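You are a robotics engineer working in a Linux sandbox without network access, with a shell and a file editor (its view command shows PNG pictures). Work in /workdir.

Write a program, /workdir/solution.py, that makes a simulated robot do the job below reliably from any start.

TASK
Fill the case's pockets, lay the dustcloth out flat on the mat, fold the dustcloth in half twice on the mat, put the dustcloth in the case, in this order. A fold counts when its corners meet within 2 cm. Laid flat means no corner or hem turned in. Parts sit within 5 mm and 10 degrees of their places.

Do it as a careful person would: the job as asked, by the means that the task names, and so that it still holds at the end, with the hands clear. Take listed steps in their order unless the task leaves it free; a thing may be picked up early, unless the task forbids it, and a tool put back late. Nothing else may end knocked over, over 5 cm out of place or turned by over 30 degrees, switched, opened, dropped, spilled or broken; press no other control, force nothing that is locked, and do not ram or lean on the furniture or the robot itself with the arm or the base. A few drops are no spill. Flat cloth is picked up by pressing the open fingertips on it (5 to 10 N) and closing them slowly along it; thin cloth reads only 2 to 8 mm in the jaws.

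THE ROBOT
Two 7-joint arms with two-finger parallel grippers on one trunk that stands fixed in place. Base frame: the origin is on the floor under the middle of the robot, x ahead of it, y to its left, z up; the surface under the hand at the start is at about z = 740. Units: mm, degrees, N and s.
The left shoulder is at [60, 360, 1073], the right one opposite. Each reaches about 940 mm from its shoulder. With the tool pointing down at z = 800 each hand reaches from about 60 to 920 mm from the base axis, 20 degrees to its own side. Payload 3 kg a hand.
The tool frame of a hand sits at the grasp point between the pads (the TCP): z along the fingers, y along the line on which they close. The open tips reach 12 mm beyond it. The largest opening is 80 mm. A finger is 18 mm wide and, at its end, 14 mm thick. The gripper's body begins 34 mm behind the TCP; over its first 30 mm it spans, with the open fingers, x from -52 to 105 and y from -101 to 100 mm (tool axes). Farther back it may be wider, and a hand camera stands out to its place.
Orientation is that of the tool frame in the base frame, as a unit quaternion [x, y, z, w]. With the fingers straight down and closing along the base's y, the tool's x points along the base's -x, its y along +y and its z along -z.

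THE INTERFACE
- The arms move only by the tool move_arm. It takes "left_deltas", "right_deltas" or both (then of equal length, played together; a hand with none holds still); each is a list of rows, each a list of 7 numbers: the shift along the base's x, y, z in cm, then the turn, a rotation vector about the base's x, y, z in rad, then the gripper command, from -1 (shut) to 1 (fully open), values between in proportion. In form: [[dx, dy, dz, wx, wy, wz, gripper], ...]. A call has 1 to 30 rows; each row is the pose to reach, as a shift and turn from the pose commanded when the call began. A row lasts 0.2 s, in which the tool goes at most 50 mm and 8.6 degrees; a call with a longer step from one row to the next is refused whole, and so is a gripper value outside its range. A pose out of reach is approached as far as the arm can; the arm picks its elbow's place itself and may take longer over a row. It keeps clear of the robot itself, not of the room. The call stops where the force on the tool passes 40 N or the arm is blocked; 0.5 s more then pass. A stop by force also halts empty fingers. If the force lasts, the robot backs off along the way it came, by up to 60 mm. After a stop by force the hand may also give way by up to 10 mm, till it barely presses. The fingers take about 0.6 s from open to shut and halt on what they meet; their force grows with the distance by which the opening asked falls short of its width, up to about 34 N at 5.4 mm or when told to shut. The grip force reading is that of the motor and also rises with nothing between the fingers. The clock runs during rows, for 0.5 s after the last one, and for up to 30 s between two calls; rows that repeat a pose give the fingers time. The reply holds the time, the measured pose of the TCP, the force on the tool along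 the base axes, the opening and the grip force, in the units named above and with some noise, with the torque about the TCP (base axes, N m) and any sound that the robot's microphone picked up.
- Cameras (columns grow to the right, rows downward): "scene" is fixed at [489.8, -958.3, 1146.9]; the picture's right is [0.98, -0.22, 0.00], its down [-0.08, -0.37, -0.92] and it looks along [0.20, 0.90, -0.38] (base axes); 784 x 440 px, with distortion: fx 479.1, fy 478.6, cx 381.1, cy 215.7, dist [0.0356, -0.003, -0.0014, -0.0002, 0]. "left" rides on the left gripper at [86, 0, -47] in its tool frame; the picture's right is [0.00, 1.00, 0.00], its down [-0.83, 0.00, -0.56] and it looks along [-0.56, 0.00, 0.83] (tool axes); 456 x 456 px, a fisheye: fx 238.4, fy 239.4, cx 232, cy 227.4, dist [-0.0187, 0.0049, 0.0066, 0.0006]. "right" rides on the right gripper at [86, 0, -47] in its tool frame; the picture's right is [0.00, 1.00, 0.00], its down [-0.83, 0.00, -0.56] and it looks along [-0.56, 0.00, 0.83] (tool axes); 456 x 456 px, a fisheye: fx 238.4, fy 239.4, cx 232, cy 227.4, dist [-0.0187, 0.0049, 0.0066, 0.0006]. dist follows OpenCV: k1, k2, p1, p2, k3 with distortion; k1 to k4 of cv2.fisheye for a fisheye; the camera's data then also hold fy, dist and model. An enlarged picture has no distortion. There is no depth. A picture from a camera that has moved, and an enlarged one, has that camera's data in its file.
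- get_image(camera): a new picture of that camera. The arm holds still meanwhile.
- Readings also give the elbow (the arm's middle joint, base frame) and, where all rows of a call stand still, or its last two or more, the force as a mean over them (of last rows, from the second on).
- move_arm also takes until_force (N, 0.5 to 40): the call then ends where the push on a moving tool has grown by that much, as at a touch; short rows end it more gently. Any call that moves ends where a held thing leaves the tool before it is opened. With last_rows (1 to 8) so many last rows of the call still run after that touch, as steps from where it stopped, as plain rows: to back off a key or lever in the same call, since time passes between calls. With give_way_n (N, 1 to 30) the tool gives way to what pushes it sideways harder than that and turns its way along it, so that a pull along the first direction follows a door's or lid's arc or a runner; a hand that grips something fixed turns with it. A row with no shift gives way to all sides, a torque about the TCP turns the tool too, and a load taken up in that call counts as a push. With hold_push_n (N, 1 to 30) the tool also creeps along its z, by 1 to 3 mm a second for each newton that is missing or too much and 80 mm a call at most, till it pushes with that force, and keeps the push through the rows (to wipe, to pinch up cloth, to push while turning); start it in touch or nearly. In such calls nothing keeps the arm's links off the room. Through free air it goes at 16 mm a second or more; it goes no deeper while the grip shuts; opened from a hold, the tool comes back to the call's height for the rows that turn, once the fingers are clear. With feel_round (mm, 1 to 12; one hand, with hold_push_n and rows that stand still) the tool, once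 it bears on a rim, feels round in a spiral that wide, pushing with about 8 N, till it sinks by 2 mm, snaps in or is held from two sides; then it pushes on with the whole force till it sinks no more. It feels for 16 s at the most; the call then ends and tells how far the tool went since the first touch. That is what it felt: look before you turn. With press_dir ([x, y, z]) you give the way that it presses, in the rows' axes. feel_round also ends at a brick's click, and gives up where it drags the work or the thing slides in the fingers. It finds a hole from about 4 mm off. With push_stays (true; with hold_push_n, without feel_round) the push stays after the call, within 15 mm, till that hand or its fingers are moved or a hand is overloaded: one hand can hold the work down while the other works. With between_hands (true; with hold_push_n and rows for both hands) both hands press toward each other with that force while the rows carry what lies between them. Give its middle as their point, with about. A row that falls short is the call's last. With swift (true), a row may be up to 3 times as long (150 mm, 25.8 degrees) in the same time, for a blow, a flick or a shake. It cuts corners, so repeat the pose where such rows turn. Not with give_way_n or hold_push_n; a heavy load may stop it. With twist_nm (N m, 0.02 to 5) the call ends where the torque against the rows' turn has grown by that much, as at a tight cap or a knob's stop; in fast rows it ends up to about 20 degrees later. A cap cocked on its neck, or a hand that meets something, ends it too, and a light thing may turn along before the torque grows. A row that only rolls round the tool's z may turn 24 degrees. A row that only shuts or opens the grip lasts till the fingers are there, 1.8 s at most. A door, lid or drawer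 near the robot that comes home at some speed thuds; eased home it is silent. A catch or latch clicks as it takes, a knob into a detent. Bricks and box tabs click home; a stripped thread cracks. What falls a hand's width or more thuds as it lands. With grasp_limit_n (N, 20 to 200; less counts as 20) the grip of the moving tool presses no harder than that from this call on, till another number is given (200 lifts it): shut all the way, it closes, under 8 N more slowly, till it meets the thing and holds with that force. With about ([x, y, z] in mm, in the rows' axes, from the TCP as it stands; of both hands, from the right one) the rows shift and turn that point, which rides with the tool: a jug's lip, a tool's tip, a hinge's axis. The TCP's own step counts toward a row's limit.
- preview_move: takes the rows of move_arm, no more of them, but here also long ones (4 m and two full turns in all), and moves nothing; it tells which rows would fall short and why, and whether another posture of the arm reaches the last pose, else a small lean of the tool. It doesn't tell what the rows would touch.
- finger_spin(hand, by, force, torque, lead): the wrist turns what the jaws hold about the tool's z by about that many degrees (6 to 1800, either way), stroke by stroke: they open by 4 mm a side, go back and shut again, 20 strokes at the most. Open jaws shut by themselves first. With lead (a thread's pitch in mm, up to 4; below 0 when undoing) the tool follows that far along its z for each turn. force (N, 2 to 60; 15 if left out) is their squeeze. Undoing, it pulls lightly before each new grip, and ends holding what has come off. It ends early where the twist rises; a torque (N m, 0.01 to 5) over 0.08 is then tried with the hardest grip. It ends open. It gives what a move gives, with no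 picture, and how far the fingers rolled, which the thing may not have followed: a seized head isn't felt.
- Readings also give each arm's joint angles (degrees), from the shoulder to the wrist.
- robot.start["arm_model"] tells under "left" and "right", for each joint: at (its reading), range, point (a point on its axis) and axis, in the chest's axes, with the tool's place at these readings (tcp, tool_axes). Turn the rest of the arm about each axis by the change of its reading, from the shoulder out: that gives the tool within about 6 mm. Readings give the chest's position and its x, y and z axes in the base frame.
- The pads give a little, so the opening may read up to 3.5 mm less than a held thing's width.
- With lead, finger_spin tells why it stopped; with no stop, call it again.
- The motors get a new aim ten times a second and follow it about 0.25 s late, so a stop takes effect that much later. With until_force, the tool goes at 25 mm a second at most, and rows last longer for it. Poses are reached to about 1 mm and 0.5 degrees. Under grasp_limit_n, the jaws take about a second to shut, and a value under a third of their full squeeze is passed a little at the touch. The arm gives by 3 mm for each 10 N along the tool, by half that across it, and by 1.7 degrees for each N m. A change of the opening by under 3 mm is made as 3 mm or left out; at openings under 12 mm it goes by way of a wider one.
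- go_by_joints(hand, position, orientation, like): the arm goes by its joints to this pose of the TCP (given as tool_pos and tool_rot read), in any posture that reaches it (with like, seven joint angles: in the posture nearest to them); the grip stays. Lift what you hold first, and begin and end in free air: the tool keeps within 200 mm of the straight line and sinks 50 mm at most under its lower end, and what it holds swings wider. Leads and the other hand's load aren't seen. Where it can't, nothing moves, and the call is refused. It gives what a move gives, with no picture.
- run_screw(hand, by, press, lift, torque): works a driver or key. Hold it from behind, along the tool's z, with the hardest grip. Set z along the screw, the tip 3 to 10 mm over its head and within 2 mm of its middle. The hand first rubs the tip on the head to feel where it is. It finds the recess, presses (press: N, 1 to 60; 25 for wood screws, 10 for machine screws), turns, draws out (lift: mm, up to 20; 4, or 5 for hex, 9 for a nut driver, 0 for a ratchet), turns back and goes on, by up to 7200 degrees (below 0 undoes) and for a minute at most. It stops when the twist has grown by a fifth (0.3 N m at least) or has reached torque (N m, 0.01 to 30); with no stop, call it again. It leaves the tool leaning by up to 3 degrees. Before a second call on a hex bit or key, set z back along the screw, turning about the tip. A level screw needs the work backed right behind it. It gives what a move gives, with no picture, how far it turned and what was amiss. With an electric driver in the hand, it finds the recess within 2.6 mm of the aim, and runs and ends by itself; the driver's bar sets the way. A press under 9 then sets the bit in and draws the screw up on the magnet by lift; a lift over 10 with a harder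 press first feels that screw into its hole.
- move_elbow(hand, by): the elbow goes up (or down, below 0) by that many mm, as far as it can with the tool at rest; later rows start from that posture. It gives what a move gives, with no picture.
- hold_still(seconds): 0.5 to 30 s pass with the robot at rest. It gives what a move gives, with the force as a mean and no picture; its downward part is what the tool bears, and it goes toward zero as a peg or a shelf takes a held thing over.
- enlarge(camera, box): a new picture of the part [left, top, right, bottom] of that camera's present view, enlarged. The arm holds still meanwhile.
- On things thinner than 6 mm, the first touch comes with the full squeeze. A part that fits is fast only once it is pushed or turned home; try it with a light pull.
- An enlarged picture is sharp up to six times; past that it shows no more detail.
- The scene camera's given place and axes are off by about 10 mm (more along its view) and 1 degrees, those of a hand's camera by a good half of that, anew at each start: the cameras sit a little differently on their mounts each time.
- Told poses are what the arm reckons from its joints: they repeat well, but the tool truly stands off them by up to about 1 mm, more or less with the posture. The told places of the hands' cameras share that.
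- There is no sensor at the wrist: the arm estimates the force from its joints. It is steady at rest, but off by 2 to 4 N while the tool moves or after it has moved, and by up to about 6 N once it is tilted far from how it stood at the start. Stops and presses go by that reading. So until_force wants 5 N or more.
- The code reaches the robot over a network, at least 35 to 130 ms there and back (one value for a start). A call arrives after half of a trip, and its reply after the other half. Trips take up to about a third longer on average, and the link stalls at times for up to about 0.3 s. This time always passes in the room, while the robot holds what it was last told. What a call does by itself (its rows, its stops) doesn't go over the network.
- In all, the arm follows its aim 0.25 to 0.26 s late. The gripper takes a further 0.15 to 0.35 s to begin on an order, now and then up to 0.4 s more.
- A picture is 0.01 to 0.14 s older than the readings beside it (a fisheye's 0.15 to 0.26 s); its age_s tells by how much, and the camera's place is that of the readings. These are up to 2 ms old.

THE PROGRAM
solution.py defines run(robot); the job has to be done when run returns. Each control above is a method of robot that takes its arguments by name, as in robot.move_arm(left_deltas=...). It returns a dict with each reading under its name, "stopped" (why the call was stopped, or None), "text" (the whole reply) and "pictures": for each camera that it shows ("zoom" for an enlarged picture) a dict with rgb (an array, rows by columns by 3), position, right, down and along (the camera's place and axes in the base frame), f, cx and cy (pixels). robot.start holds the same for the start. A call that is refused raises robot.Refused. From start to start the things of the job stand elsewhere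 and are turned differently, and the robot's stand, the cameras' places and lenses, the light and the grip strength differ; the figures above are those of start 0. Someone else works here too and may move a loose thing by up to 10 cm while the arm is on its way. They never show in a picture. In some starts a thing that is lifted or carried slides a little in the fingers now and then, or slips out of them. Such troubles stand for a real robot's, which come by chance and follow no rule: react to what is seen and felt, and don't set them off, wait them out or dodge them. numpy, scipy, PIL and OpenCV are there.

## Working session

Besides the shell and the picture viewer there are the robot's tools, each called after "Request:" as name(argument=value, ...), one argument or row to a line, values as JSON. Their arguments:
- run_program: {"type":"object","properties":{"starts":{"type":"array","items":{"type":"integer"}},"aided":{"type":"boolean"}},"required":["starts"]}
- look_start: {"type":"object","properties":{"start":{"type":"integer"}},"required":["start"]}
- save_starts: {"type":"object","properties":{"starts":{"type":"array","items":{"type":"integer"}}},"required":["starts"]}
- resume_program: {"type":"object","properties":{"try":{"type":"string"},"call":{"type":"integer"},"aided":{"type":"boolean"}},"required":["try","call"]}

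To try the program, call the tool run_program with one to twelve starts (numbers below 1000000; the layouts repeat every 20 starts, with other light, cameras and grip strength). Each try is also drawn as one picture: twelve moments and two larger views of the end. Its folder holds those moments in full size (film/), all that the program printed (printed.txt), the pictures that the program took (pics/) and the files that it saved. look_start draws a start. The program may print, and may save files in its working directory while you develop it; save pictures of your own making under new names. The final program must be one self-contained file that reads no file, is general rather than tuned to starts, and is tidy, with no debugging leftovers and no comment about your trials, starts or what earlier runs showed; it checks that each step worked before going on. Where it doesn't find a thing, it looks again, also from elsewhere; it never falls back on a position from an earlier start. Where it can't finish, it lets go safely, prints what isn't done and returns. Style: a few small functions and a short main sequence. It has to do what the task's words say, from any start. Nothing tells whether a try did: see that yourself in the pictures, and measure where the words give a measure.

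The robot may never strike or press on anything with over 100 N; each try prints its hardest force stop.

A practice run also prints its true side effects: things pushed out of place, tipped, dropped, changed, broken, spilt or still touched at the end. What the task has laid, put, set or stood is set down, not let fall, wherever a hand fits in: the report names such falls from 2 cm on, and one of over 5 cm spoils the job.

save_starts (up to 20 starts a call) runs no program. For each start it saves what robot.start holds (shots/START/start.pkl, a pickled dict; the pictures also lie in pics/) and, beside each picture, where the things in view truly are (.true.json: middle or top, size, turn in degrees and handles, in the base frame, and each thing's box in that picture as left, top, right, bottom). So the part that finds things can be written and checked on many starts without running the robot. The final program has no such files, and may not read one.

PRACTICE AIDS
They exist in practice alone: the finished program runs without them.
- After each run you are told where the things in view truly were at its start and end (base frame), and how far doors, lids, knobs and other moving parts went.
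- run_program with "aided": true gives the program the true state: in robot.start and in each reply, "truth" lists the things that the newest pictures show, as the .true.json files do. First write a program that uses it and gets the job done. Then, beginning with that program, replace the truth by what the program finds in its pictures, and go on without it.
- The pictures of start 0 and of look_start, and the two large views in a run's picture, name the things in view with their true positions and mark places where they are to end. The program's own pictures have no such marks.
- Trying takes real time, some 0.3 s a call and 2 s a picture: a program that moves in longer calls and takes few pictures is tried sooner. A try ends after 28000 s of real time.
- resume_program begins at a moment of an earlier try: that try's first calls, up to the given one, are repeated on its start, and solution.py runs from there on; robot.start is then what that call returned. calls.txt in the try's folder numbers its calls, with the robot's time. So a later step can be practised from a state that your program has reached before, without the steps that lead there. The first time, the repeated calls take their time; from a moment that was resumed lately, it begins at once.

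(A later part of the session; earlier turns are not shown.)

Request:
run_program(
  starts=[1,2,5,11,12,6,7,8,9,10,13,18],
  aided=true,
)

```text
start 1: the program crashed; ended at 1285 s after 563 calls; force stops 0; side effects: dust cloth is still touched; picture: runs/123_start1/film.png
truly, at the start (base frame, mm): grease pot middle [800.0, -145.0, 763.0], turned 154.0 degrees; thread lock bottle middle [725.0, -9.0, 782.0], turned 126.0 degrees; tape roll middle [704.0, 90.0, 754.0], turned -142.0 degrees; wax stick middle [707.0, -184.0, 773.0], turned 174.0 degrees; bit box middle [843.0, -47.0, 756.0], turned 106.0 degrees; short screwdriver middle [674.0, -93.0, 756.0], turned -121.0 degrees; dustcloth middle [698.0, 334.0, 760.0], its own corners [[600.0, 328.0, 741.0], [695.0, 259.0, 741.0], [737.0, 260.0, 741.0], [759.0, 448.0, 741.0]], 27% lying open; mat top [745.0, -50.0, 742.0], turned -90.0 degrees; case top [676.0, -410.0, 744.0], turned -90.0 degrees
truly, at the end (base frame, mm): grease pot middle [888.0, -326.0, 793.0], turned 128.0 degrees; thread lock bottle middle [895.0, -397.0, 812.0], turned 104.0 degrees; tape roll middle [814.0, -332.0, 784.0], turned 165.0 degrees; wax stick middle [814.0, -404.0, 803.0], turned 144.0 degrees; bit box middle [815.0, -483.0, 786.0], turned 90.0 degrees; short screwdriver middle [893.0, -481.0, 794.0], turned 135.0 degrees; dustcloth middle [641.0, -15.0, 752.0], its own corners [[762.0, 9.0, 743.0], [562.0, -223.0, 742.0], [765.0, -88.0, 743.0], [586.0, 192.0, 780.0]], 47% lying open; mat top [745.0, -50.0, 742.0], turned -90.0 degrees; case top [676.0, -410.0, 744.0], turned -90.0 degrees; leaflet middle [1093.0, -50.0, 873.0], turned -86.0 degrees; blue kit case middle [750.0, -410.0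, 763.0], turned -90.0 degrees
dev limit

start 2: the program ran to its end; ended at 708 s after 421 calls; force stops 0; side effects: none; picture: runs/123_start2/film.png
truly, at the start (base frame, mm): grease pot middle [569.0, -9.0, 763.0], turned -73.0 degrees; thread lock bottle middle [814.0, -138.0, 782.0], turned 134.0 degrees; tape roll middle [686.0, 84.0, 754.0], turned 114.0 degrees; wax stick middle [644.0, -12.0, 773.0], turned -165.0 degrees; bit box middle [802.0, 19.0, 756.0], turned 44.0 degrees; short screwdriver middle [641.0, -147.0, 756.0], turned -140.0 degrees; dustcloth middle [740.0, 330.0, 760.0], its own corners [[664.0, 384.0, 742.0], [701.0, 263.0, 742.0], [727.0, 242.0, 749.0], [851.0, 407.0, 741.0]], 25% lying open; mat top [745.0, -50.0, 742.0], turned -90.0 degrees; case top [676.0, -410.0, 744.0], turned -90.0 degrees; blue kit case middle [750.0, -410.0, 763.0], turned -90.0 degrees
truly, at the end (base frame, mm): grease pot middle [889.0, -325.0, 793.0], turned -130.0 degrees; thread lock bottle middle [894.0, -397.0, 812.0], turned 114.0 degrees; tape roll middle [813.0, -333.0, 784.0], turned 68.0 degrees; wax stick middle [684.0, -120.0, 773.0], turned 107.0 degrees; bit box middle [810.0, -240.0, 756.0], turned -36.0 degrees; short screwdriver middle [892.0, -481.0, 794.0], turned 140.0 degrees; dustcloth middle [740.0, 330.0, 760.0], its own corners [[664.0, 384.0, 742.0], [701.0, 263.0, 742.0], [727.0, 242.0, 749.0], [851.0, 407.0, 741.0]], 25% lying open; mat top [745.0, -50.0, 742.0], turned -90.0 degrees; case top [676.0, -410.0, 744.0], turned -90.0 degrees; blue kit case middle [750.0, -410.0, 763.0], turned -90.0 degrees
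Not done: the pockets are not filled and the dustcloth is not stowed (not in its pocket: bit box, wax stick).

start 5: the program crashed; ended at 1222 s after 516 calls; force stops 1, the hardest at 45 N; side effects: dust cloth is still touched; picture: runs/123_start5/film.png
truly, at the start (base frame, mm): grease pot middle [825.0, -181.0, 763.0], turned 37.0 degrees; thread lock bottle middle [814.0, -59.0, 782.0], turned 137.0 degrees; tape roll middle [739.0, -116.0, 754.0], turned -124.0 degrees; wax stick middle [650.0, 56.0, 773.0], turned -39.0 degrees; bit box middle [764.0, 38.0, 756.0], turned 165.0 degrees; short screwdriver middle [652.0, -92.0, 756.0], turned -166.0 degrees; dustcloth middle [678.0, 293.0, 761.0], its own corners [[592.0, 311.0, 741.0], [665.0, 205.0, 741.0], [695.0, 200.0, 741.0], [727.0, 407.0, 763.0]], 22% lying open; mat top [745.0, -50.0, 742.0], turned -90.0 degrees; case top [676.0, -410.0, 744.0], turned -90.0 degrees
truly, at the end (base frame, mm): grease pot middle [890.0, -326.0, 793.0], turned 1.0 degrees; thread lock bottle middle [896.0, -398.0, 812.0], turned 118.0 degrees; tape roll middle [816.0, -333.0, 784.0], turned 11.0 degrees; wax stick middle [815.0, -403.0, 803.0], turned -90.0 degrees; bit box middle [815.0, -481.0, 786.0], turned 90.0 degrees; short screwdriver middle [894.0, -480.0, 794.0], turned 134.0 degrees; dustcloth middle [759.0, -24.0, 754.0], its own corners [[852.0, -192.0, 763.0], [840.0, 143.0, 776.0], [687.0, 147.0, 747.0], [612.0, -186.0, 754.0]], 67% lying open; mat top [745.0, -50.0, 742.0], turned -90.0 degrees; case top [678.0, -410.0, 744.0], turned -90.0 degrees; blue kit case middle [752.0, -410.0, 763.0], turned -90.0 degrees; leaflet middle [1086.0, -18.0, 873.0], turned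 -91.0 degrees
dev limit

start 11: the program ran to its end; ended at 801 s after 387 calls; force stops 0; side effects: none; picture: runs/123_start11/film.png
truly, at the start (base frame, mm): grease pot middle [776.0, 33.0, 763.0], turned 27.0 degrees; thread lock bottle middle [861.0, 14.0, 782.0], turned -142.0 degrees; tape roll middle [741.0, 109.0, 754.0], turned -172.0 degrees; wax stick middle [812.0, 191.0, 773.0], turned 12.0 degrees; bit box middle [784.0, -101.0, 756.0], turned 19.0 degrees; short screwdriver middle [687.0, 9.0, 756.0], turned -172.0 degrees; dustcloth middle [796.0, 403.0, 764.0], its own corners [[728.0, 447.0, 741.0], [775.0, 338.0, 742.0], [814.0, 303.0, 741.0], [883.0, 503.0, 743.0]], 24% lying open; mat top [745.0, 50.0, 742.0], turned -90.0 degrees; case top [676.0, -310.0, 744.0], turned -90.0 degrees; blue kit case middle [750.0, -310.0, 763.0], turned -90.0 degrees
truly, at the end (base frame, mm): grease pot middle [888.0, -227.0, 793.0], turned -23.0 degrees; thread lock bottle middle [894.0, -300.0, 812.0], turned 173.0 degrees; tape roll middle [813.0, -233.0, 784.0], turned 178.0 degrees; wax stick middle [813.0, -305.0, 803.0], turned -23.0 degrees; bit box middle [812.0, -381.0, 786.0], turned -90.0 degrees; short screwdriver middle [891.0, -381.0, 794.0], turned 150.0 degrees; dustcloth middle [677.0, -332.0, 746.0], its own corners [[760.0, -264.0, 745.0], [764.0, -266.0, 745.0], [761.0, -268.0, 755.0], [764.0, -262.0, 745.0]], 26% lying open; mat top [745.0, 50.0, 742.0], turned -90.0 degrees; case top [676.0, -310.0, 744.0], turned -90.0 degrees; blue kit case middle [750.0, -310.0, 763.0], turned -90.0 degrees

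start 12: the program ran to its end; ended at 797 s after 373 calls; force stops 0; side effects: none; picture: runs/123_start12/film.png
truly, at the start (base frame, mm): grease pot middle [727.0, 166.0, 763.0], turned -126.0 degrees; thread lock bottle middle [637.0, -39.0, 782.0], turned -123.0 degrees; tape roll middle [849.0, 38.0, 754.0], turned -93.0 degrees; wax stick middle [774.0, -89.0, 773.0], turned -175.0 degrees; bit box middle [755.0, -14.0, 756.0], turned -149.0 degrees; short screwdriver middle [621.0, 51.0, 756.0], turned -164.0 degrees; dustcloth middle [701.0, 410.0, 762.0], its own corners [[626.0, 455.0, 741.0], [653.0, 343.0, 741.0], [681.0, 325.0, 741.0], [818.0, 493.0, 744.0]], 23% lying open; mat top [745.0, 50.0, 742.0], turned -90.0 degrees; case top [676.0, -310.0, 744.0], turned -90.0 degrees; blue kit case middle [750.0, -310.0, 763.0], turned -90.0 degrees
truly, at the end (base frame, mm): grease pot middle [889.0, -225.0, 793.0], turned 178.0 degrees; thread lock bottle middle [895.0, -297.0, 812.0], turned -114.0 degrees; tape roll middle [814.0, -231.0, 784.0], turned 21.0 degrees; wax stick middle [813.0, -303.0, 803.0], turned 155.0 degrees; bit box middle [815.0, -382.0, 786.0], turned -90.0 degrees; short screwdriver middle [892.0, -381.0, 794.0], turned 154.0 degrees; dustcloth middle [677.0, -332.0, 747.0], its own corners [[759.0, -262.0, 747.0], [759.0, -263.0, 752.0], [765.0, -266.0, 747.0], [763.0, -264.0, 747.0]], 27% lying open; mat top [745.0, 50.0, 742.0], turned -90.0 degrees; case top [676.0, -310.0, 744.0], turned -90.0 degrees; blue kit case middle [750.0, -310.0, 763.0], turned -90.0 degrees

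start 6: the program ran to its end; ended at 1299 s after 556 calls; force stops 0; side effects: none; picture: runs/123_start6/film.png
truly, at the start (base frame, mm): grease pot middle [594.0, -171.0, 763.0], turned 162.0 degrees; thread lock bottle middle [871.0, -150.0, 782.0], turned -91.0 degrees; tape roll middle [693.0, 76.0, 754.0], turned 87.0 degrees; wax stick middle [816.0, -7.0, 773.0], turned 95.0 degrees; bit box middle [779.0, -149.0, 756.0], turned -94.0 degrees; short screwdriver middle [686.0, -51.0, 756.0], turned -143.0 degrees; dustcloth middle [698.0, 323.0, 762.0], its own corners [[623.0, 350.0, 741.0], [699.0, 256.0, 742.0], [743.0, 237.0, 741.0], [730.0, 416.0, 741.0]], 20% lying open; mat top [745.0, -50.0, 742.0], turned -90.0 degrees; case top [676.0, -410.0, 744.0], turned -90.0 degrees; blue kit case middle [750.0, -410.0, 763.0], turned -90.0 degrees
truly, at the end (base frame, mm): grease pot middle [889.0, -326.0, 793.0], turned 124.0 degrees; thread lock bottle middle [894.0, -398.0, 812.0], turned -111.0 degrees; tape roll middle [814.0, -332.0, 784.0], turned -157.0 degrees; wax stick middle [813.0, -405.0, 803.0], turned 60.0 degrees; bit box middle [814.0, -483.0, 786.0], turned -90.0 degrees; short screwdriver middle [891.0, -480.0, 794.0], turned 140.0 degrees; dustcloth middle [721.0, -25.0, 744.0], its own corners [[584.0, 158.0, 745.0], [571.0, -195.0, 743.0], [868.0, -203.0, 746.0], [874.0, 136.0, 755.0]], 96% lying open; mat top [745.0, -50.0, 742.0], turned -90.0 degrees; case top [676.0, -410.0, 744.0], turned -90.0 degrees; blue kit case middle [750.0, -410.0, 763.0], turned -90.0 degrees
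Not done: the dustcloth is not folded and in the case (the dustcloth could not be laid flat).

start 7: the program ran to its end; ended at 1210 s after 537 calls; force stops 1, the hardest at 40 N; side effects: none; picture: runs/123_start7/film.png
truly, at the start (base frame, mm): grease pot middle [605.0, 85.0, 763.0], turned -134.0 degrees; thread lock bottle middle [841.0, -214.0, 782.0], turned 127.0 degrees; tape roll middle [810.0, 33.0, 754.0], turned 55.0 degrees; wax stick middle [738.0, -208.0, 773.0], turned 163.0 degrees; bit box middle [692.0, 34.0, 756.0], turned 103.0 degrees; short screwdriver middle [667.0, -113.0, 756.0], turned -175.0 degrees; dustcloth middle [719.0, 287.0, 761.0], its own corners [[634.0, 301.0, 741.0], [721.0, 218.0, 742.0], [778.0, 198.0, 741.0], [763.0, 420.0, 742.0]], 25% lying open; mat top [745.0, -50.0, 742.0], turned -90.0 degrees; case top [676.0, -410.0, 744.0], turned -90.0 degrees; blue kit case middle [750.0, -410.0, 763.0], turned -90.0 degrees
truly, at the end (base frame, mm): grease pot middle [889.0, -327.0, 793.0], turned 172.0 degrees; thread lock bottle middle [895.0, -399.0, 812.0], turned 121.0 degrees; tape roll middle [813.0, -334.0, 784.0], turned 5.0 degrees; wax stick middle [813.0, -405.0, 803.0], turned 133.0 degrees; bit box middle [815.0, -482.0, 786.0], turned 91.0 degrees; short screwdriver middle [892.0, -482.0, 794.0], turned 141.0 degrees; dustcloth middle [671.0, -437.0, 747.0], its own corners [[587.0, -368.0, 754.0], [588.0, -367.0, 755.0], [587.0, -370.0, 747.0], [589.0, -369.0, 753.0]], 25% lying open; mat top [745.0, -50.0, 742.0], turned -90.0 degrees; case top [676.0, -410.0, 744.0], turned -90.0 degrees; blue kit case middle [750.0, -410.0, 763.0], turned -90.0 degrees

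start 8: the program ran to its end; ended at 847 s after 385 calls; force stops 0; side effects: none; picture: runs/123_start8/film.png
truly, at the start (base frame, mm): grease pot middle [755.0, -19.0, 763.0], turned 164.0 degrees; thread lock bottle middle [830.0, -31.0, 782.0], turned 99.0 degrees; tape roll middle [712.0, -195.0, 754.0], turned 88.0 degrees; wax stick middle [779.0, -114.0, 773.0], turned 21.0 degrees; bit box middle [622.0, 22.0, 756.0], turned -13.0 degrees; short screwdriver middle [652.0, -73.0, 756.0], turned -172.0 degrees; dustcloth middle [673.0, 304.0, 761.0], its own corners [[578.0, 304.0, 741.0], [647.0, 222.0, 741.0], [697.0, 208.0, 741.0], [759.0, 404.0, 741.0]], 24% lying open; mat top [745.0, -50.0, 742.0], turned -90.0 degrees; case top [676.0, -410.0, 744.0], turned -90.0 degrees
truly, at the end (base frame, mm): grease pot middle [889.0, -326.0, 793.0], turned 150.0 degrees; thread lock bottle middle [896.0, -397.0, 812.0], turned 72.0 degrees; tape roll middle [814.0, -333.0, 784.0], turned 53.0 degrees; wax stick middle [814.0, -404.0, 803.0], turned -9.0 degrees; bit box middle [815.0, -482.0, 786.0], turned -90.0 degrees; short screwdriver middle [893.0, -481.0, 794.0], turned 135.0 degrees; dustcloth middle [672.0, -428.0, 747.0], its own corners [[588.0, -359.0, 748.0], [588.0, -357.0, 749.0], [585.0, -361.0, 745.0], [586.0, -359.0, 747.0]], 26% lying open; mat top [745.0, -50.0, 742.0], turned -90.0 degrees; case top [676.0, -410.0, 744.0], turned -90.0 degrees; blue kit case middle [750.0, -410.0, 763.0], turned -90.0 degrees

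start 9: the program ran to its end; ended at 864 s after 405 calls; force stops 0; side effects: none; picture: runs/123_start9/film.png
truly, at the start (base frame, mm): grease pot middle [786.0, 94.0, 763.0], turned 130.0 degrees; thread lock bottle middle [836.0, -185.0, 782.0], turned 131.0 degrees; tape roll middle [642.0, -82.0, 754.0], turned -50.0 degrees; wax stick middle [786.0, -198.0, 773.0], turned 131.0 degrees; bit box middle [800.0, -112.0, 756.0], turned 164.0 degrees; short screwdriver middle [732.0, -17.0, 756.0], turned -175.0 degrees; dustcloth middle [735.0, 329.0, 763.0], its own corners [[655.0, 368.0, 741.0], [694.0, 259.0, 741.0], [723.0, 238.0, 741.0], [792.0, 415.0, 750.0]], 21% lying open; mat top [745.0, -50.0, 742.0], turned -90.0 degrees; case top [676.0, -410.0, 744.0], turned -90.0 degrees
truly, at the end (base frame, mm): grease pot middle [889.0, -326.0, 793.0], turned 87.0 degrees; thread lock bottle middle [894.0, -398.0, 812.0], turned 139.0 degrees; tape roll middle [814.0, -332.0, 784.0], turned -75.0 degrees; wax stick middle [813.0, -405.0, 803.0], turned 105.0 degrees; bit box middle [813.0, -483.0, 786.0], turned 89.0 degrees; short screwdriver middle [891.0, -481.0, 794.0], turned 142.0 degrees; dustcloth middle [676.0, -433.0, 747.0], its own corners [[587.0, -370.0, 749.0], [588.0, -370.0, 750.0], [593.0, -361.0, 751.0], [614.0, -378.0, 762.0]], 26% lying open; mat top [745.0, -50.0, 742.0], turned -90.0 degrees; case top [676.0, -410.0, 744.0], turned -90.0 degrees; blue kit case middle [750.0, -410.0, 763.0], turned -90.0 degrees

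start 10: the program crashed; ended at 1346 s after 581 calls; force stops 0; side effects: dust cloth is still touched; picture: runs/123_start10/film.png
truly, at the start (base frame, mm): grease pot middle [737.0, -123.0, 763.0], turned 114.0 degrees; thread lock bottle middle [734.0, -219.0, 782.0], turned -105.0 degrees; tape roll middle [695.0, 113.0, 754.0], turned 29.0 degrees; wax stick middle [631.0, 34.0, 773.0], turned -62.0 degrees; bit box middle [831.0, -87.0, 756.0], turned -7.0 degrees; short screwdriver middle [704.0, 10.0, 756.0], turned -156.0 degrees; dustcloth middle [766.0, 313.0, 762.0], its own corners [[683.0, 314.0, 741.0], [765.0, 230.0, 741.0], [806.0, 229.0, 741.0], [791.0, 436.0, 743.0]], 25% lying open; mat top [745.0, -50.0, 742.0], turned -90.0 degrees; case top [676.0, -410.0, 744.0], turned -90.0 degrees; blue kit case middle [750.0, -410.0, 763.0], turned -90.0 degrees
truly, at the end (base frame, mm): grease pot middle [888.0, -326.0, 793.0], turned 78.0 degrees; thread lock bottle middle [895.0, -398.0, 812.0], turned -119.0 degrees; tape roll middle [813.0, -332.0, 784.0], turned -16.0 degrees; wax stick middle [813.0, -403.0, 803.0], turned -117.0 degrees; bit box middle [812.0, -482.0, 786.0], turned -90.0 degrees; short screwdriver middle [891.0, -480.0, 794.0], turned 140.0 degrees; dustcloth middle [655.0, 111.0, 847.0], its own corners [[514.0, 110.0, 750.0], [509.0, 123.0, 781.0], [793.0, 127.0, 766.0], [802.0, 86.0, 768.0]], 8% lying open; mat top [745.0, -50.0, 742.0], turned -90.0 degrees; case top [676.0, -410.0, 744.0], turned -90.0 degrees; leaflet middle [1111.0, -194.0, 873.0], turned -90.0 degrees
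dev limit

start 13: the program ran to its end; ended at 989 s after 566 calls; force stops 0; side effects: none; picture: runs/123_start13/film.png
truly, at the start (base frame, mm): grease pot middle [825.0, -168.0, 763.0], turned 49.0 degrees; thread lock bottle middle [839.0, -81.0, 782.0], turned 87.0 degrees; tape roll middle [693.0, 4.0, 754.0], turned -9.0 degrees; wax stick middle [766.0, 7.0, 773.0], turned -156.0 degrees; bit box middle [781.0, 79.0, 756.0], turned -27.0 degrees; short screwdriver middle [731.0, -144.0, 756.0], turned -144.0 degrees; dustcloth middle [715.0, 290.0, 762.0], its own corners [[643.0, 333.0, 741.0], [689.0, 220.0, 742.0], [734.0, 194.0, 741.0], [816.0, 373.0, 742.0]], 23% lying open; mat top [745.0, -50.0, 742.0], turned -90.0 degrees; case top [676.0, -410.0, 744.0], turned -90.0 degrees; blue kit case middle [750.0, -410.0, 763.0], turned -90.0 degrees
truly, at the end (base frame, mm): grease pot middle [890.0, -333.0, 793.0], turned 23.0 degrees; thread lock bottle middle [894.0, -406.0, 812.0], turned 66.0 degrees; tape roll middle [817.0, -338.0, 784.0], turned -73.0 degrees; wax stick middle [813.0, -410.0, 803.0], turned 172.0 degrees; bit box middle [809.0, -486.0, 786.0], turned 88.0 degrees; short screwdriver middle [661.0, -114.0, 756.0], turned -110.0 degrees; dustcloth middle [715.0, 290.0, 762.0], its own corners [[643.0, 333.0, 741.0], [689.0, 220.0, 742.0], [734.0, 194.0, 741.0], [816.0, 373.0, 742.0]], 23% lying open; mat top [745.0, -50.0, 742.0], turned -90.0 degrees; case top [675.0, -410.0, 744.0], turned -92.0 degrees; blue kit case middle [749.0, -413.0, 763.0], turned -92.0 degrees
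Not done: the pockets are not filled and the dustcloth is not stowed (not in its pocket: short screwdriver).

start 18: the program ran to its end; ended at 823 s after 393 calls; force stops 0; side effects: none; picture: runs/123_start18/film.png
truly, at the start (base frame, mm): grease pot middle [839.0, -198.0, 763.0], turned 47.0 degrees; thread lock bottle middle [723.0, 110.0, 782.0], turned 69.0 degrees; tape roll middle [727.0, -173.0, 754.0], turned 16.0 degrees; wax stick middle [825.0, 12.0, 773.0], turned -13.0 degrees; bit box middle [816.0, -78.0, 756.0], turned 79.0 degrees; short screwdriver middle [671.0, -77.0, 756.0], turned 174.0 degrees; dustcloth middle [758.0, 315.0, 762.0], its own corners [[687.0, 371.0, 741.0], [715.0, 248.0, 741.0], [750.0, 220.0, 741.0], [841.0, 421.0, 760.0]], 21% lying open; mat top [745.0, -50.0, 742.0], turned -90.0 degrees; case top [676.0, -410.0, 744.0], turned -90.0 degrees; blue kit case middle [750.0, -410.0, 763.0], turned -90.0 degrees
truly, at the end (base frame, mm): grease pot middle [888.0, -326.0, 793.0], turned 27.0 degrees; thread lock bottle middle [894.0, -398.0, 812.0], turned 36.0 degrees; tape roll middle [813.0, -332.0, 784.0], turned 5.0 degrees; wax stick middle [813.0, -405.0, 803.0], turned -57.0 degrees; bit box middle [812.0, -483.0, 786.0], turned 90.0 degrees; short screwdriver middle [891.0, -480.0, 794.0], turned 141.0 degrees; dustcloth middle [673.0, -430.0, 747.0], its own corners [[592.0, -358.0, 747.0], [590.0, -356.0, 746.0], [592.0, -358.0, 745.0], [590.0, -360.0, 745.0]], 25% lying open; mat top [745.0, -50.0, 742.0], turned -90.0 degrees; case top [675.0, -410.0, 744.0], turned -90.0 degrees; blue kit case middle [749.0, -410.0, 763.0], turned -90.0 degrees
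```

```bash
cd /workdir; cat dev/cl.sh; echo; echo ==== 2; grep -v -E "find |\[elbow\]" runs/123_start2/log.txt | cut -c1-240 | head -90
```

```text
#!/bin/bash
# cloth part of a log
sed -n '/CHECKPOINT cpb\|restored/,$p' /workdir/runs/$1/log.txt | grep -v "^\[[0-9]* t[0-9.]*\] \(find\|pocket\)" | head -${2:-80} | cut -c1-${3:-200}

==== 2
[37 t36.5] mounts [-4.4 -3.4  6.1  1.4 -3.7  6.8] [ 0.3  6.9 -6.2  1.8 -5.3 -3. ]
[41 t50.1] table [745. -50. 742.] 530.5 523.5
[42 t51.8] CHECKPOINT cpa 42
[47 t62.6] plan thread lock bottle True right [ 815.6 -139.5  788.    -0.    20.    -0.    80. ] [ 883.2 -393.   818.   -16.    20.    -0.    80. ]
[50 t70.8] take thread lock bottle [ 814.4 -138.7  742. ] [814.0, -138.0, 782.0] [ 814.4 -138.7  788.     4.1   20.    -0.    80. ]
[54 t77.4] gripped 24.6 26.0 [-0.4  0.1 -0.1] [-0.5  0.6 -0.3]
[57 t81.4] pocket thread lock bottle 3 0.0 [ 894.6 -399.1  786. ] -3.8 expected [ 883.2 -393.   786. ]
[60 t84.9] pocket thread lock bottle 3 0.0 [ 894.6 -399.   786. ] -3.8 expected [ 894.6 -399.1  786. ]
[64 t90.7] insert thread lock bottle depth 13.9 aimed 14.0 [-0.6  0.5  0.1] [-1.9 -0.1 -1.9] [ 894.3 -398.8  817.9  -15.7   19.9   -0.3    0. ]
[68 t96.0] seated? thread lock bottle [-0.7  0.6  0. ] ([894.0, -397.0, 812.0], 0)
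[71 t100.9] plan grease pot True right [567.4  -9.  775.   25.   20.   -0.   38. ] [ 889.9 -325.9  805.   -31.    20.    -0.    38. ]
[74 t109.6] take grease pot [569.7 -10.7 742. ] [569.0, -9.0, 763.0] [569.7 -10.7 775.   25.   20.   -0.   38. ]
[78 t117.1] gripped 44.2 46.0 [-0.2  0.2  0.4] [ 0.3  1.  -1.7]
[81 t121.7] pocket grease pot 3 0.1 [ 888.4 -326.6  772. ] -0.1 expected [ 889.9 -325.9  786. ]
[85 t127.6] insert grease pot depth 12.4 aimed 14.0 [0.4 0.7 1.6] [1.  1.2 1. ] [ 888.3 -326.5  805.4  -30.9   20.2    0.2    0. ]
[89 t132.8] seated? grease pot [0.4 0.5 0. ] ([889.0, -325.0, 793.0], 0)
[92 t137.7] plan bit box True right [802.4  19.  767.   43.6  20.   -0.   58. ] [ 810.7 -481.8  797.   -91.    20.    -0.    58. ]
[95 t143.4] take bit box [802.4  17.5 742. ] [802.0, 19.0, 756.0] [802.4  17.5 767.   44.3  20.   -0.   58. ]
[96 t144.9] elbow right -20.4 [  17.4   49.9    9.4   86.4   -0.3   25.3 -200.8]
[100 t151.5] gripped 33.8 34.0 [ 0.2 -0.   0.8] [-1.4  1.3 -0.7]
   [stop] 101 stopped in row 18 (right hand): the held thing left the tool; the comm [-0.5, -1.4, 0.6] [0.4, 2.5, -2.1]
[101 t155.5] mishap stopped in row 18 (right hand): the held thing left the tool; the commanded pose is now the measured one
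[103 t158.9] elbow right 41.8 [  25.6   46.2  -21.    85.5   -3.2   39.8 -119. ]
[106 t163.3] plan tape roll True right [686.5  84.6 765.   30.1  20.   -0.   56. ] [ 813.3 -331.8  795.   -16.    20.    -0.    56. ]
[109 t169.4] take tape roll [686.8  83.  742. ] [686.0, 84.0, 754.0] [686.8  83.  765.   30.   20.   -0.   56. ]
[113 t177.4] gripped 53.1 54.0 [-0.4 -0.3 -0.5] [-0.4  1.5 -0.4]
[116 t182.1] pocket tape roll 3 0.0 [ 813.6 -333.1  786. ] -4.6 expected [ 813.3 -331.8  786. ]
[120 t187.5] insert tape roll depth 6.9 aimed 6.6 [-0.1 -0.1 -0.3] [ 0.2  1.3 -2.2] [ 813.1 -333.   801.9  -16.    20.3   -0.1    0. ]
[124 t192.7] seated? tape roll [-0.9 -0.5  0. ] ([813.0, -333.0, 784.0], 0)
[127 t197.6] plan wax stick False right [643.1 -11.3 792.   10.   20.   -0.   66. ] [745. -60. 792.  15.  20.  -0.  66.]
[130 t204.2] take wax stick [644.5 -12.6 742. ] [644.0, -12.0, 773.0] [644.5 -12.6 792.   15.   20.   -0.   66. ]
[134 t209.9] gripped 20.0 21.0 [0.5 0.5 0. ] [-0.3  0.6 -1. ]
[140 t218.8] plan short screwdriver True right [ 620.2 -123.3  762.   -47.8   50.    -0.    33. ] [ 885.7 -487.3  827.  -131.   -40.     0.    33. ]
[143 t224.4] pocket short screwdriver 3 0.0 [ 891.2 -481.   786. ] -0.5 expected [ 889.4 -483.   786. ]
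[146 t229.3] take short screwdriver [ 668.6 -180.7  756.3] [641.0, -147.0, 756.0] [ 620.2 -122.2  762.   -50.4   50.    -0.    33. ]
[147 t232.1] elbow right 24.3 [ 49.8  37.4 -18.  113.5 -63.5  44.5 -43.8]
[151 t238.9] gripped 32.2 33.0 [-0.1 -0.3  0.4] [-0.7 -0.5 -3.6]
[155 t248.8] insert short screwdriver depth 34.6 aimed 35.0 [0.2 0.2 0.4] [ 0.   0.5 -1.8] [ 887.2 -485.6  826.8 -131.3  -40.1   -0.3    0. ]
[159 t257.8] seated? short screwdriver [-0. -1.  0.] ([892.0, -481.0, 794.0], 0)
[162 t262.4] plan wax stick False right [745.2 -58.1 792.    5.   20.   -0.   45. ] [ 685. -120.  792.    0.   20.   -0.   45.]
[165 t268.3] take wax stick [744.5 -59.1 742. ] [745.0, -58.0, 773.0] [744.5 -59.1 792.    5.   20.   -0.   45. ]
[169 t275.7] gripped 19.8 21.0 [0.2 0.5 0.2] [ 0.3  0.6 -0.3]
[175 t284.7] plan wax stick False right [ 683.9 -121.1  792.     5.    20.    -0.    33. ] [ 685. -120.  792.   -0.   20.   -0.   33.]
[178 t290.6] take wax stick [ 685.1 -120.9  742. ] [685.0, -120.0, 773.0] [ 685.1 -120.9  792.     5.    20.    -0.    33. ]
[182 t297.9] gripped 20.0 21.0 [0.5 0.2 0.1] [ 0.4  1.5 -2. ]
[188 t306.2] plan wax stick False right [ 682.2 -120.3  792.     5.    20.    -0.    33. ] [ 685. -120.  792.   -0.   20.   -0.   33.]
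[191 t312.5] take wax stick [ 683.6 -119.9  742. ] [683.0, -119.0, 773.0] [ 683.6 -119.9  792.     5.    20.    -0.    33. ]
[195 t319.8] gripped 19.8 21.0 [0.7 0.6 0.2] [ 1.1  1.6 -1.1]
[201 t328.8] plan wax stick False right [ 683.7 -121.2  792.     5.    20.    -0.    33. ] [ 685. -120.  792.   -0.   20.   -0.   33.]
[204 t334.7] take wax stick [ 684.8 -120.9  742. ] [685.0, -120.0, 773.0] [ 684.8 -120.9  792.     5.    20.    -0.    33. ]
[208 t342.0] gripped 20.0 21.0 [ 0.4 -0.2  1. ] [ 0.3  1.1 -1.1]
[214 t351.2] plan wax stick False right [ 683.5 -120.9  792.     5.    20.    -0.    33. ] [ 685. -120.  792.   -0.   20.   -0.   33.]
[217 t357.0] take wax stick [ 684.4 -120.9  742. ] [684.0, -120.0, 773.0] [ 684.4 -120.9  792.     5.    20.    -0.    33. ]
[221 t364.6] gripped 19.8 21.0 [-0.2  0.1 -0.2] [-0.8  1.8 -1.4]
[227 t373.6] plan wax stick False right [ 683.4 -120.6  792.     5.    20.    -0.    33. ] [ 685. -120.  792.   -0.   20.   -0.   33.]
[230 t379.4] take wax stick [ 684.6 -120.5  742. ] [684.0, -120.0, 773.0] [ 684.6 -120.5  792.    -0.    20.    -0.    33. ]
[234 t386.8] gripped 19.8 20.9 [-0.7  0.1 -0.6] [-0.4  1.5 -1.9]
[240 t395.6] plan wax stick False right [ 683.9 -120.2  792.    10.    20.    -0.    32.9] [ 685.  -120.   792.    -0.    20.    -0.    32.9]
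[243 t401.4] take wax stick [ 685.5 -120.2  742. ] [685.0, -119.0, 773.0] [ 685.5 -120.2  792.     5.    20.    -0.    32.9]
[247 t408.8] gripped 19.8 21.0 [ 0.3  0.1 -0.3] [ 0.5  0.2 -0.9]
[253 t417.6] plan wax stick False right [ 683.8 -120.7  792.    10.    20.    -0.    33. ] [ 685. -120.  792.    0.   20.   -0.   33.]
[256 t423.2] take wax stick [ 685.  -120.5  742. ] [685.0, -119.0, 773.0] [ 685.  -120.5  792.     0.    20.    -0.    33. ]
[260 t430.8] gripped 20.0 20.9 [-0.2  0.1  0.2] [-0.3 -0.2 -1.4]
[266 t439.8] plan wax stick False right [ 683.8 -121.1  792.     5.    20.    -0.    32.9] [ 685.  -120.   792.    -0.    20.    -0.    32.9]
[269 t445.5] take wax stick [ 684.3 -120.7  742. ] [684.0, -120.0, 773.0] [ 684.3 -120.7  792.     5.    20.    -0.    32.9]
[273 t453.1] gripped 20.0 21.0 [-0.  -0.2  0.1] [ 0.1  0.1 -1.5]
[279 t462.1] plan wax stick False right [ 683.6 -119.9  792.     5.    20.    -0.    33. ] [ 685. -120.  792.   -0.   20.   -0.   33.]
[282 t467.7] take wax stick [ 685.  -119.8  742. ] [685.0, -119.0, 773.0] [ 685.  -119.8  792.     5.    20.    -0.    33. ]
[286 t475.1] gripped 20.0 21.0 [ 0.1 -0.1  0.1] [-0.5  1.6 -0.4]
[292 t484.1] plan wax stick False right [ 683.8 -120.3  792.     5.    20.    -0.    33. ] [ 685. -120.  792.    0.   20.   -0.   33.]
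[295 t490.1] take wax stick [ 684.6 -119.9  742. ] [684.0, -119.0, 773.0] [ 684.6 -119.9  792.     5.    20.    -0.    33. ]
[299 t497.4] gripped 20.0 21.0 [-0.1 -0.1  0.4] [-0.7  2.  -2.3]
[305 t506.1] plan wax stick False right [ 683.5 -119.2  792.     5.    20.    -0.    33. ] [ 685. -120.  792.    0.   20.   -0.   33.]
[308 t511.8] take wax stick [ 684.6 -119.9  742. ] [685.0, -119.0, 773.0] [ 684.6 -119.9  792.     5.    20.    -0.    33. ]
[312 t519.1] gripped 19.8 21.0 [0.  0.2 0.4] [ 0.5  0.1 -1.6]
[318 t528.0] plan wax stick False right [ 683.7 -120.2  792.     5.    20.    -0.    33. ] [ 685. -120.  792.    0.   20.   -0.   33.]
[321 t533.7] take wax stick [ 685.2 -120.3  742. ] [685.0, -119.0, 773.0] [ 685.2 -120.3  792.     5.    20.    -0.    33. ]
[325 t541.2] gripped 20.0 21.0 [0.3 0.4 0.1] [ 0.1  0.7 -1.2]
[331 t550.0] plan wax stick False right [ 683.5 -120.4  792.     5.    20.    -0.    33. ] [ 685. -120.  792.   -0.   20.   -0.   33.]
[334 t555.8] take wax stick [ 684.7 -120.4  742. ] [685.0, -119.0, 773.0] [ 684.7 -120.4  792.     5.    20.    -0.    33. ]
[338 t563.2] gripped 20.0 21.0 [ 0.1  0.1 -0.1] [ 0.6  0.1 -2. ]
[344 t571.9] plan wax stick False right [ 683.2 -120.   792.     5.    20.    -0.    33. ] [ 685. -120.  792.    0.   20.   -0.   33.]
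[347 t577.9] take wax stick [ 684.6 -119.6  742. ] [684.0, -119.0, 773.0] [ 684.6 -119.6  792.     5.    20.     0.    33. ]
[351 t585.4] gripped 19.8 21.0 [-0.4 -0.2  0.2] [ 0.1  0.8 -1.6]
[357 t594.3] plan wax stick False right [ 684.2 -120.9  792.     5.    20.     0.    33. ] [ 685. -120.  792.    0.   20.   -0.   33.]
[360 t600.2] take wax stick [ 685.2 -120.8  742. ] [685.0, -120.0, 773.0] [ 685.2 -120.8  792.     5.    20.    -0.    33. ]
[364 t607.7] gripped 20.0 21.0 [-0.   0.2  0. ] [-0.1  0.5 -1.8]
[370 t616.7] plan wax stick False right [ 684.1 -120.1  792.     5.    20.    -0.    33. ] [ 685. -120.  792.    0.   20.   -0.   33.]
[373 t622.5] take wax stick [ 685.3 -120.2  742. ] [685.0, -119.0, 773.0] [ 685.3 -120.2  792.     5.    20.    -0.    33. ]
[377 t629.8] gripped 19.8 21.0 [-0.   0.4  0.6] [ 0.6  0.4 -0.7]
```

```bash
cd /workdir && echo ==== 13; grep -v -E "find |\[elbow\]" runs/123_start13/log.txt | cut -c1-240 | head -100
```

```text
==== 13
[37 t40.0] mounts [-2.4  1.4 -7.5 -6.8  2.4 -3.4] [-2.8  6.3  5.2 -1.9 -3.4  2.3]
[41 t54.9] table [745. -53. 742.] 530.5 523.0
[42 t56.8] CHECKPOINT cpa 42
[47 t67.9] plan thread lock bottle True right [839.6 -83.3 788.    5.   20.   -0.   80. ] [ 880.3 -390.5  818.   -14.    20.    -0.    80. ]
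[50 t77.7] take thread lock bottle [838.2 -83.2 742. ] [839.0, -81.0, 782.0] [838.2 -83.2 788.    5.   20.   -0.   80. ]
[54 t84.8] gripped 24.7 26.0 [ 0.3  0.1 -0.5] [-1.6 -0.2 -1.1]
[57 t89.6] pocket thread lock bottle 3 0.0 [ 893.7 -399.1  786. ] 5.0 expected [ 880.3 -390.5  786. ]
[60 t93.3] pocket thread lock bottle 3 0.0 [ 893.9 -399.   786. ] 5.0 expected [ 893.7 -399.1  786. ]
[64 t99.4] insert thread lock bottle depth 14.0 aimed 14.0 [ 0.1 -0.3  0. ] [-2.6 -2.2  0.5] [ 894.2 -399.1  817.5  -14.5   19.9    0.     0. ]
[68 t105.0] seated? thread lock bottle [-0.1 -0.5  0. ] ([895.0, -398.0, 812.0], 0)
[71 t109.9] plan grease pot True right [ 825.  -170.1  775.     5.4   20.     0.    38. ] [ 886.6 -326.1  805.   -29.    20.    -0.    38. ]
[74 t117.0] take grease pot [ 824.  -169.2  742. ] [825.0, -168.0, 763.0] [ 824.  -169.2  775.    -5.    20.    -0.    38. ]
[78 t125.7] gripped 44.1 46.0 [-0.1 -0.1 -0.2] [-2.7 -1.5 -1.3]
[81 t129.0] pocket grease pot 3 0.2 [ 887.8 -326.7  772. ] 5.0 expected [ 886.6 -326.1  786. ]
[85 t135.2] insert grease pot depth 13.8 aimed 14.0 [0.1 0.3 0.2] [-2.5 -0.6 -0.6] [ 887.7 -326.7  804.8  -28.9   20.     0.2    0. ]
[89 t140.8] seated? grease pot [-0.5 -1.   0. ] ([888.0, -326.0, 793.0], 0)
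[92 t145.8] plan tape roll True right [692.8   3.  765.   19.9  20.   -0.   58. ] [ 812.9 -334.5  795.   -14.    20.    -0.    58. ]
[95 t151.4] take tape roll [692.   2. 742.] [693.0, 4.0, 754.0] [692.    2.  765.   20.2  20.   -0.   58. ]
[99 t159.7] gripped 53.2 54.0 [ 0.4 -0.2  0.2] [-1.7 -1.  -1.7]
[102 t164.6] pocket tape roll 3 0.0 [ 812.8 -333.2  786. ] 3.6 expected [ 812.9 -334.5  786. ]
[106 t170.5] insert tape roll depth 1.4 aimed 7.1 [ 0.5 -0.1  5.7] [-2.7 -0.6  0.7] [ 813.1 -333.2  802.1  -14.2   19.8   -0.3    0. ]
[108 t188.6] felt [ 1.7  6.5 -3.1] 10.2
[112 t194.6] seated? tape roll [3.8 5.3 0. ] ([818.0, -326.0, 784.0], 0)
[124 t212.9] seated? tape roll [3.8 5.5 0. ] ([818.0, -326.0, 784.0], 0)
[124 t212.9] plan bit box False left [781.   78.6 767.  243.3  20.   -0.   80. ] [655. -93. 767. -15.  20.  -0.  80.]
[127 t223.6] elbow left -74.1 [-21.9 -31.   24.2 145.3  13.2  63.9  -6.7]
[130 t228.4] take bit box [781.2  79.7 742. ] [781.0, 79.0, 756.0] [781.2  79.7 767.  243.   20.   -0.   80. ]
[134 t236.1] gripped 69.5 70.0 [-0.   0.3 -0.2] [-0.9 -0.5 -1.2]
[139 t251.6] elbow left 58.0 [  23.7   50.1   15.9   89.3  -40.1   28.5 -129.6]
[145 t269.3] seated? tape roll [3.8 5.6 0. ] ([818.0, -326.0, 784.0], 0)
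[157 t287.5] seated? tape roll [3.6 5.4 0. ] ([818.0, -326.0, 784.0], 0)
[157 t287.5] plan bit box True right [653.5 -95.3 767.  -13.8  20.    0.   80. ] [ 815.4 -483.2  797.     1.    20.    -0.    80. ]
[160 t292.5] take bit box [653.7 -94.6 742. ] [655.0, -93.0, 756.0] [653.7 -94.6 767.  -15.   20.    0.   80. ]
[162 t297.2] mishap the fingers met something at the bit box
[166 t303.6] seated? tape roll [3.5 5.3 0. ] ([818.0, -326.0, 784.0], 0)
[178 t322.2] seated? tape roll [3.8 5.5 0. ] ([818.0, -326.0, 784.0], 0)
[178 t322.2] plan bit box True right [ 660.4 -156.6  767.   -15.5   20.    -0.    80. ] [ 815.4 -483.2  797.     1.    20.    -0.    80. ]
[181 t327.2] take bit box [ 660.3 -156.   742. ] [661.0, -155.0, 756.0] [ 660.3 -156.   767.   -17.2   10.    -0.    80. ]
[185 t334.3] gripped 69.5 70.0 [-0.5 -0.8 -0.1] [-3.7  0.5 -0.5]
[188 t339.1] pocket bit box 3 0.3 [ 814.1 -476.6  786. ] -1.4 expected [ 815.4 -483.2  786. ]
[192 t345.2] insert bit box depth 2.2 aimed 9.6 [0.5 0.8 7.4] [-2.8 -0.7 -1.3] [ 813.8 -476.5  801.3   -1.1   10.1   -0.5    0. ]
[194 t363.8] felt [-4.2 -4.5 -2.9] 12.5
[198 t369.7] seated? bit box [-4.1 -5.9  0. ] ([811.0, -482.0, 786.0], 0)
[201 t373.3] seated? tape roll [-3.  -6.3  0. ] ([816.0, -332.0, 784.0], 0)
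[213 t391.8] seated? bit box [-3.9 -6.   0. ] ([811.0, -482.0, 786.0], 0)
[216 t395.4] seated? tape roll [-3.  -6.3  0. ] ([816.0, -332.0, 784.0], 0)
[216 t395.4] plan wax stick False right [765.7   6.8 792.   15.   20.   -0.   80. ] [685. -63. 792.  15.  20.  -0.  80.]
[219 t401.5] take wax stick [765.3   5.1 742. ] [766.0, 7.0, 773.0] [765.3   5.1 792.   10.   20.   -0.   80. ]
[223 t407.7] gripped 19.8 20.9 [-0.  -0.4 -0.5] [-1.3 -1.7 -1.4]
[229 t418.4] seated? bit box [-4.1 -5.7  0. ] ([811.0, -482.0, 786.0], 0)
[232 t422.0] seated? tape roll [-3.  -6.3  0. ] ([816.0, -332.0, 784.0], 0)
[244 t440.6] seated? bit box [-4.2 -6.   0. ] ([811.0, -482.0, 786.0], 0)
[247 t444.2] seated? tape roll [-3.1 -6.   0. ] ([816.0, -332.0, 784.0], 0)
[247 t444.2] plan tape roll False right [ 815.9 -335.4  809.   -20.    20.    -0.    32.9] [ 625.  -183.   765.    -0.    20.    -0.    32.9]
[250 t448.3] take tape roll [ 814.1 -332.3  786. ] [816.0, -332.0, 784.0] [ 814.1 -332.3  809.   -10.    20.    -0.    32.9]
[251 t449.8] elbow right 49.9 [  24.9   35.8  -21.3  107.4    7.3   21.2 -157.3]
[255 t456.7] gripped 50.9 53.8 [-0.1  0.4  0.3] [-3.  -2.6 -1.7]
   [stop] 256 stopped in row 4 (right hand): the held thing left the tool; the comma [-1.5, 0.1, -0.3] [0.3, -2.3, -1.6]
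[256 t458.0] mishap stopped in row 4 (right hand): the held thing left the tool; the commanded pose is now the measured one
[260 t463.9] seated? bit box [-4.5 -2.6  0. ] ([810.0, -478.0, 786.0], 0)
[263 t467.6] seated? tape roll [-1.9 -3.3  0. ] ([817.0, -329.0, 784.0], 0)
[275 t485.2] seated? bit box [-4.6 -2.7  0. ] ([810.0, -478.0, 786.0], 0)
[275 t485.2] plan short screwdriver False right [ 711.9 -119.5  762.  -233.1   20.    -0.    75.8] [ 665.  -158.   762.  -250.    20.    -0.    75.8]
[279 t495.9] take short screwdriver [ 758.1 -180.7  756.3] [731.0, -144.0, 756.0] [ 713.1 -119.4  762.  -233.8   20.    -0.    75.8]
[280 t497.8] elbow right 42.0 [ 22.   55.1 -17.8  70.3  34.7  69.8  47. ]
[284 t504.1] gripped 31.9 33.0 [-0.2 -0.2 -0.2] [-2.7 -1.6  1.2]
[291 t521.3] seated? bit box [-4.5 -2.5  0. ] ([810.0, -478.0, 786.0], 0)
[303 t539.1] seated? bit box [-4.8 -2.5  0. ] ([810.0, -478.0, 786.0], 0)
[303 t539.1] plan bit box False right [ 810.9 -476.   811.    -1.9   20.    -0.    45. ] [ 805. -153.  767.    0.   20.   -0.   45.]
[306 t543.8] take bit box [ 808.8 -478.9  786. ] [810.0, -478.0, 786.0] [ 808.8 -478.9  811.    -2.8   20.    -0.    45. ]
[310 t551.0] gripped 68.8 70.0 [-0.  -0.2 -0.2] [-3.  -0.9 -0.9]
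[316 t562.1] plan bit box True right [ 807.6 -156.2  767.    -0.6   20.    -0.    80. ] [ 814.1 -476.6  797.    -1.4   20.    -0.    80. ]
[319 t566.5] take bit box [ 806.1 -155.1  742. ] [807.0, -154.0, 756.0] [ 806.1 -155.1  767.     1.    20.    -0.    80. ]
[323 t574.1] gripped 69.5 70.0 [-0.3  0.1  0.2] [-2.8 -1.4  0.5]
[326 t578.6] pocket bit box 3 0.2 [ 810.6 -476.7  786. ] -1.9 expected [ 814.1 -476.6  786. ]
[330 t584.5] insert bit box depth 1.4 aimed 9.2 [-0.4  0.1  7.8] [-2.1  0.4 -1.9] [ 810.3 -476.8  802.    -2.2   20.     0.1    0. ]
[332 t603.4] felt [-2.9 -5.9 -2.8] 12.0
[336 t609.8] seated? bit box [ -2.3 -10.3   0. ] ([809.0, -486.0, 786.0], 0)
[348 t627.5] seated? bit box [ -2.6 -10.3   0. ] ([809.0, -486.0, 786.0], 0)
[348 t627.5] plan short screwdriver True right [ 665.9 -157.7  762.   -72.9   35.    -0.    80. ] [ 886.1 -482.7  827.  -121.9  -55.    -0.    80. ]
[351 t632.0] pocket short screwdriver 3 0.0 [ 887.2 -489.   786. ] -1.2 expected [ 889.1 -477.9  786. ]
[354 t635.5] pocket short screwdriver 3 0.0 [ 887.1 -489.1  786. ] -1.7 expected [ 887.2 -489.   786. ]
[357 t640.4] take short screwdriver [ 689.1 -228.8  756.3] [676.0, -186.0, 756.0] [ 664.3 -156.9  762.   -71.    20.    -0.    80. ]
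[358 t643.2] elbow right 18.4 [ 39.   41.5 -11.9  99.  -33.4  53.4 -54.5]
[362 t649.5] gripped 31.9 33.0 [ 0.2 -0.2 -0.1] [-2.3  1.  -0.5]
[368 t661.2] seated? bit box [-0.4  0.5  0. ] ([809.0, -486.0, 786.0], 0)
[369 t662.6] elbow right -27.3 [ -18.8   34.1    8.2  110.1  -15.9   11.7 -168.3]
[372 t667.2] plan wax stick True right [684.4 -64.2 792.   10.   20.   -0.   45. ] [ 811.1 -410.5  822.   -31.9   20.    -0.    45. ]
[375 t671.3] take wax stick [684.9 -64.6 742. ] [686.0, -63.0, 773.0] [684.9 -64.6 792.    5.   20.   -0.   45. ]
[379 t679.2] gripped 19.8 21.0 [ 0.4 -0.2 -0.2] [-1.6 -1.4  0.1]
[382 t683.8] pocket wax stick 3 0.2 [ 811.7 -409.9  786. ] -5.0 expected [ 811.1 -410.5  786. ]
[386 t689.9] insert wax stick depth 14.3 aimed 14.0 [-0.1 -0.5 -0.3] [-3.9 -1.1 -1. ] [ 812.  -410.1  821.8  -32.1   19.8   -0.     0. ]
[390 t695.7] seated? wax stick [-0.1 -1.5  0. ] ([813.0, -410.0, 803.0], 0)
[393 t700.5] plan short screwdriver False right [ 656.2 -201.9  762.   -16.2    0.    -0.    33. ] [ 665.  -68.  762. -250.   -0.   -0.   33.]
[396 t705.9] take short screwdriver [ 700.9 -218.7  756.3] [660.0, -203.0, 756.0] [ 628.9 -194.4  762.   -18.7   -0.    -0.    33. ]
[400 t713.1] gripped 31.5 33.0 [0.2 0.  0.3] [-3.  -0.1 -0.5]
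[406 t722.2] plan short screwdriver False right [ 629.8 -106.3  762.   -17.3   20.    -0.    45. ] [ 630. -103.  762.  -20.   20.   -0.   45.]
[409 t727.1] take short screwdriver [ 701.1 -130.1  756.3] [661.0, -115.0, 756.0] [ 629.1 -105.7  762.   -18.7   20.    -0.    45. ]
[413 t734.4] gripped 31.9 33.0 [-0.2  0.   0.3] [-2.8  0.  -0.4]
[419 t743.4] plan short screwdriver False right [ 629.9 -104.6  762.   -16.6   20.    -0.    45. ] [ 630. -103.  762.  -20.   20.   -0.   45.]
```

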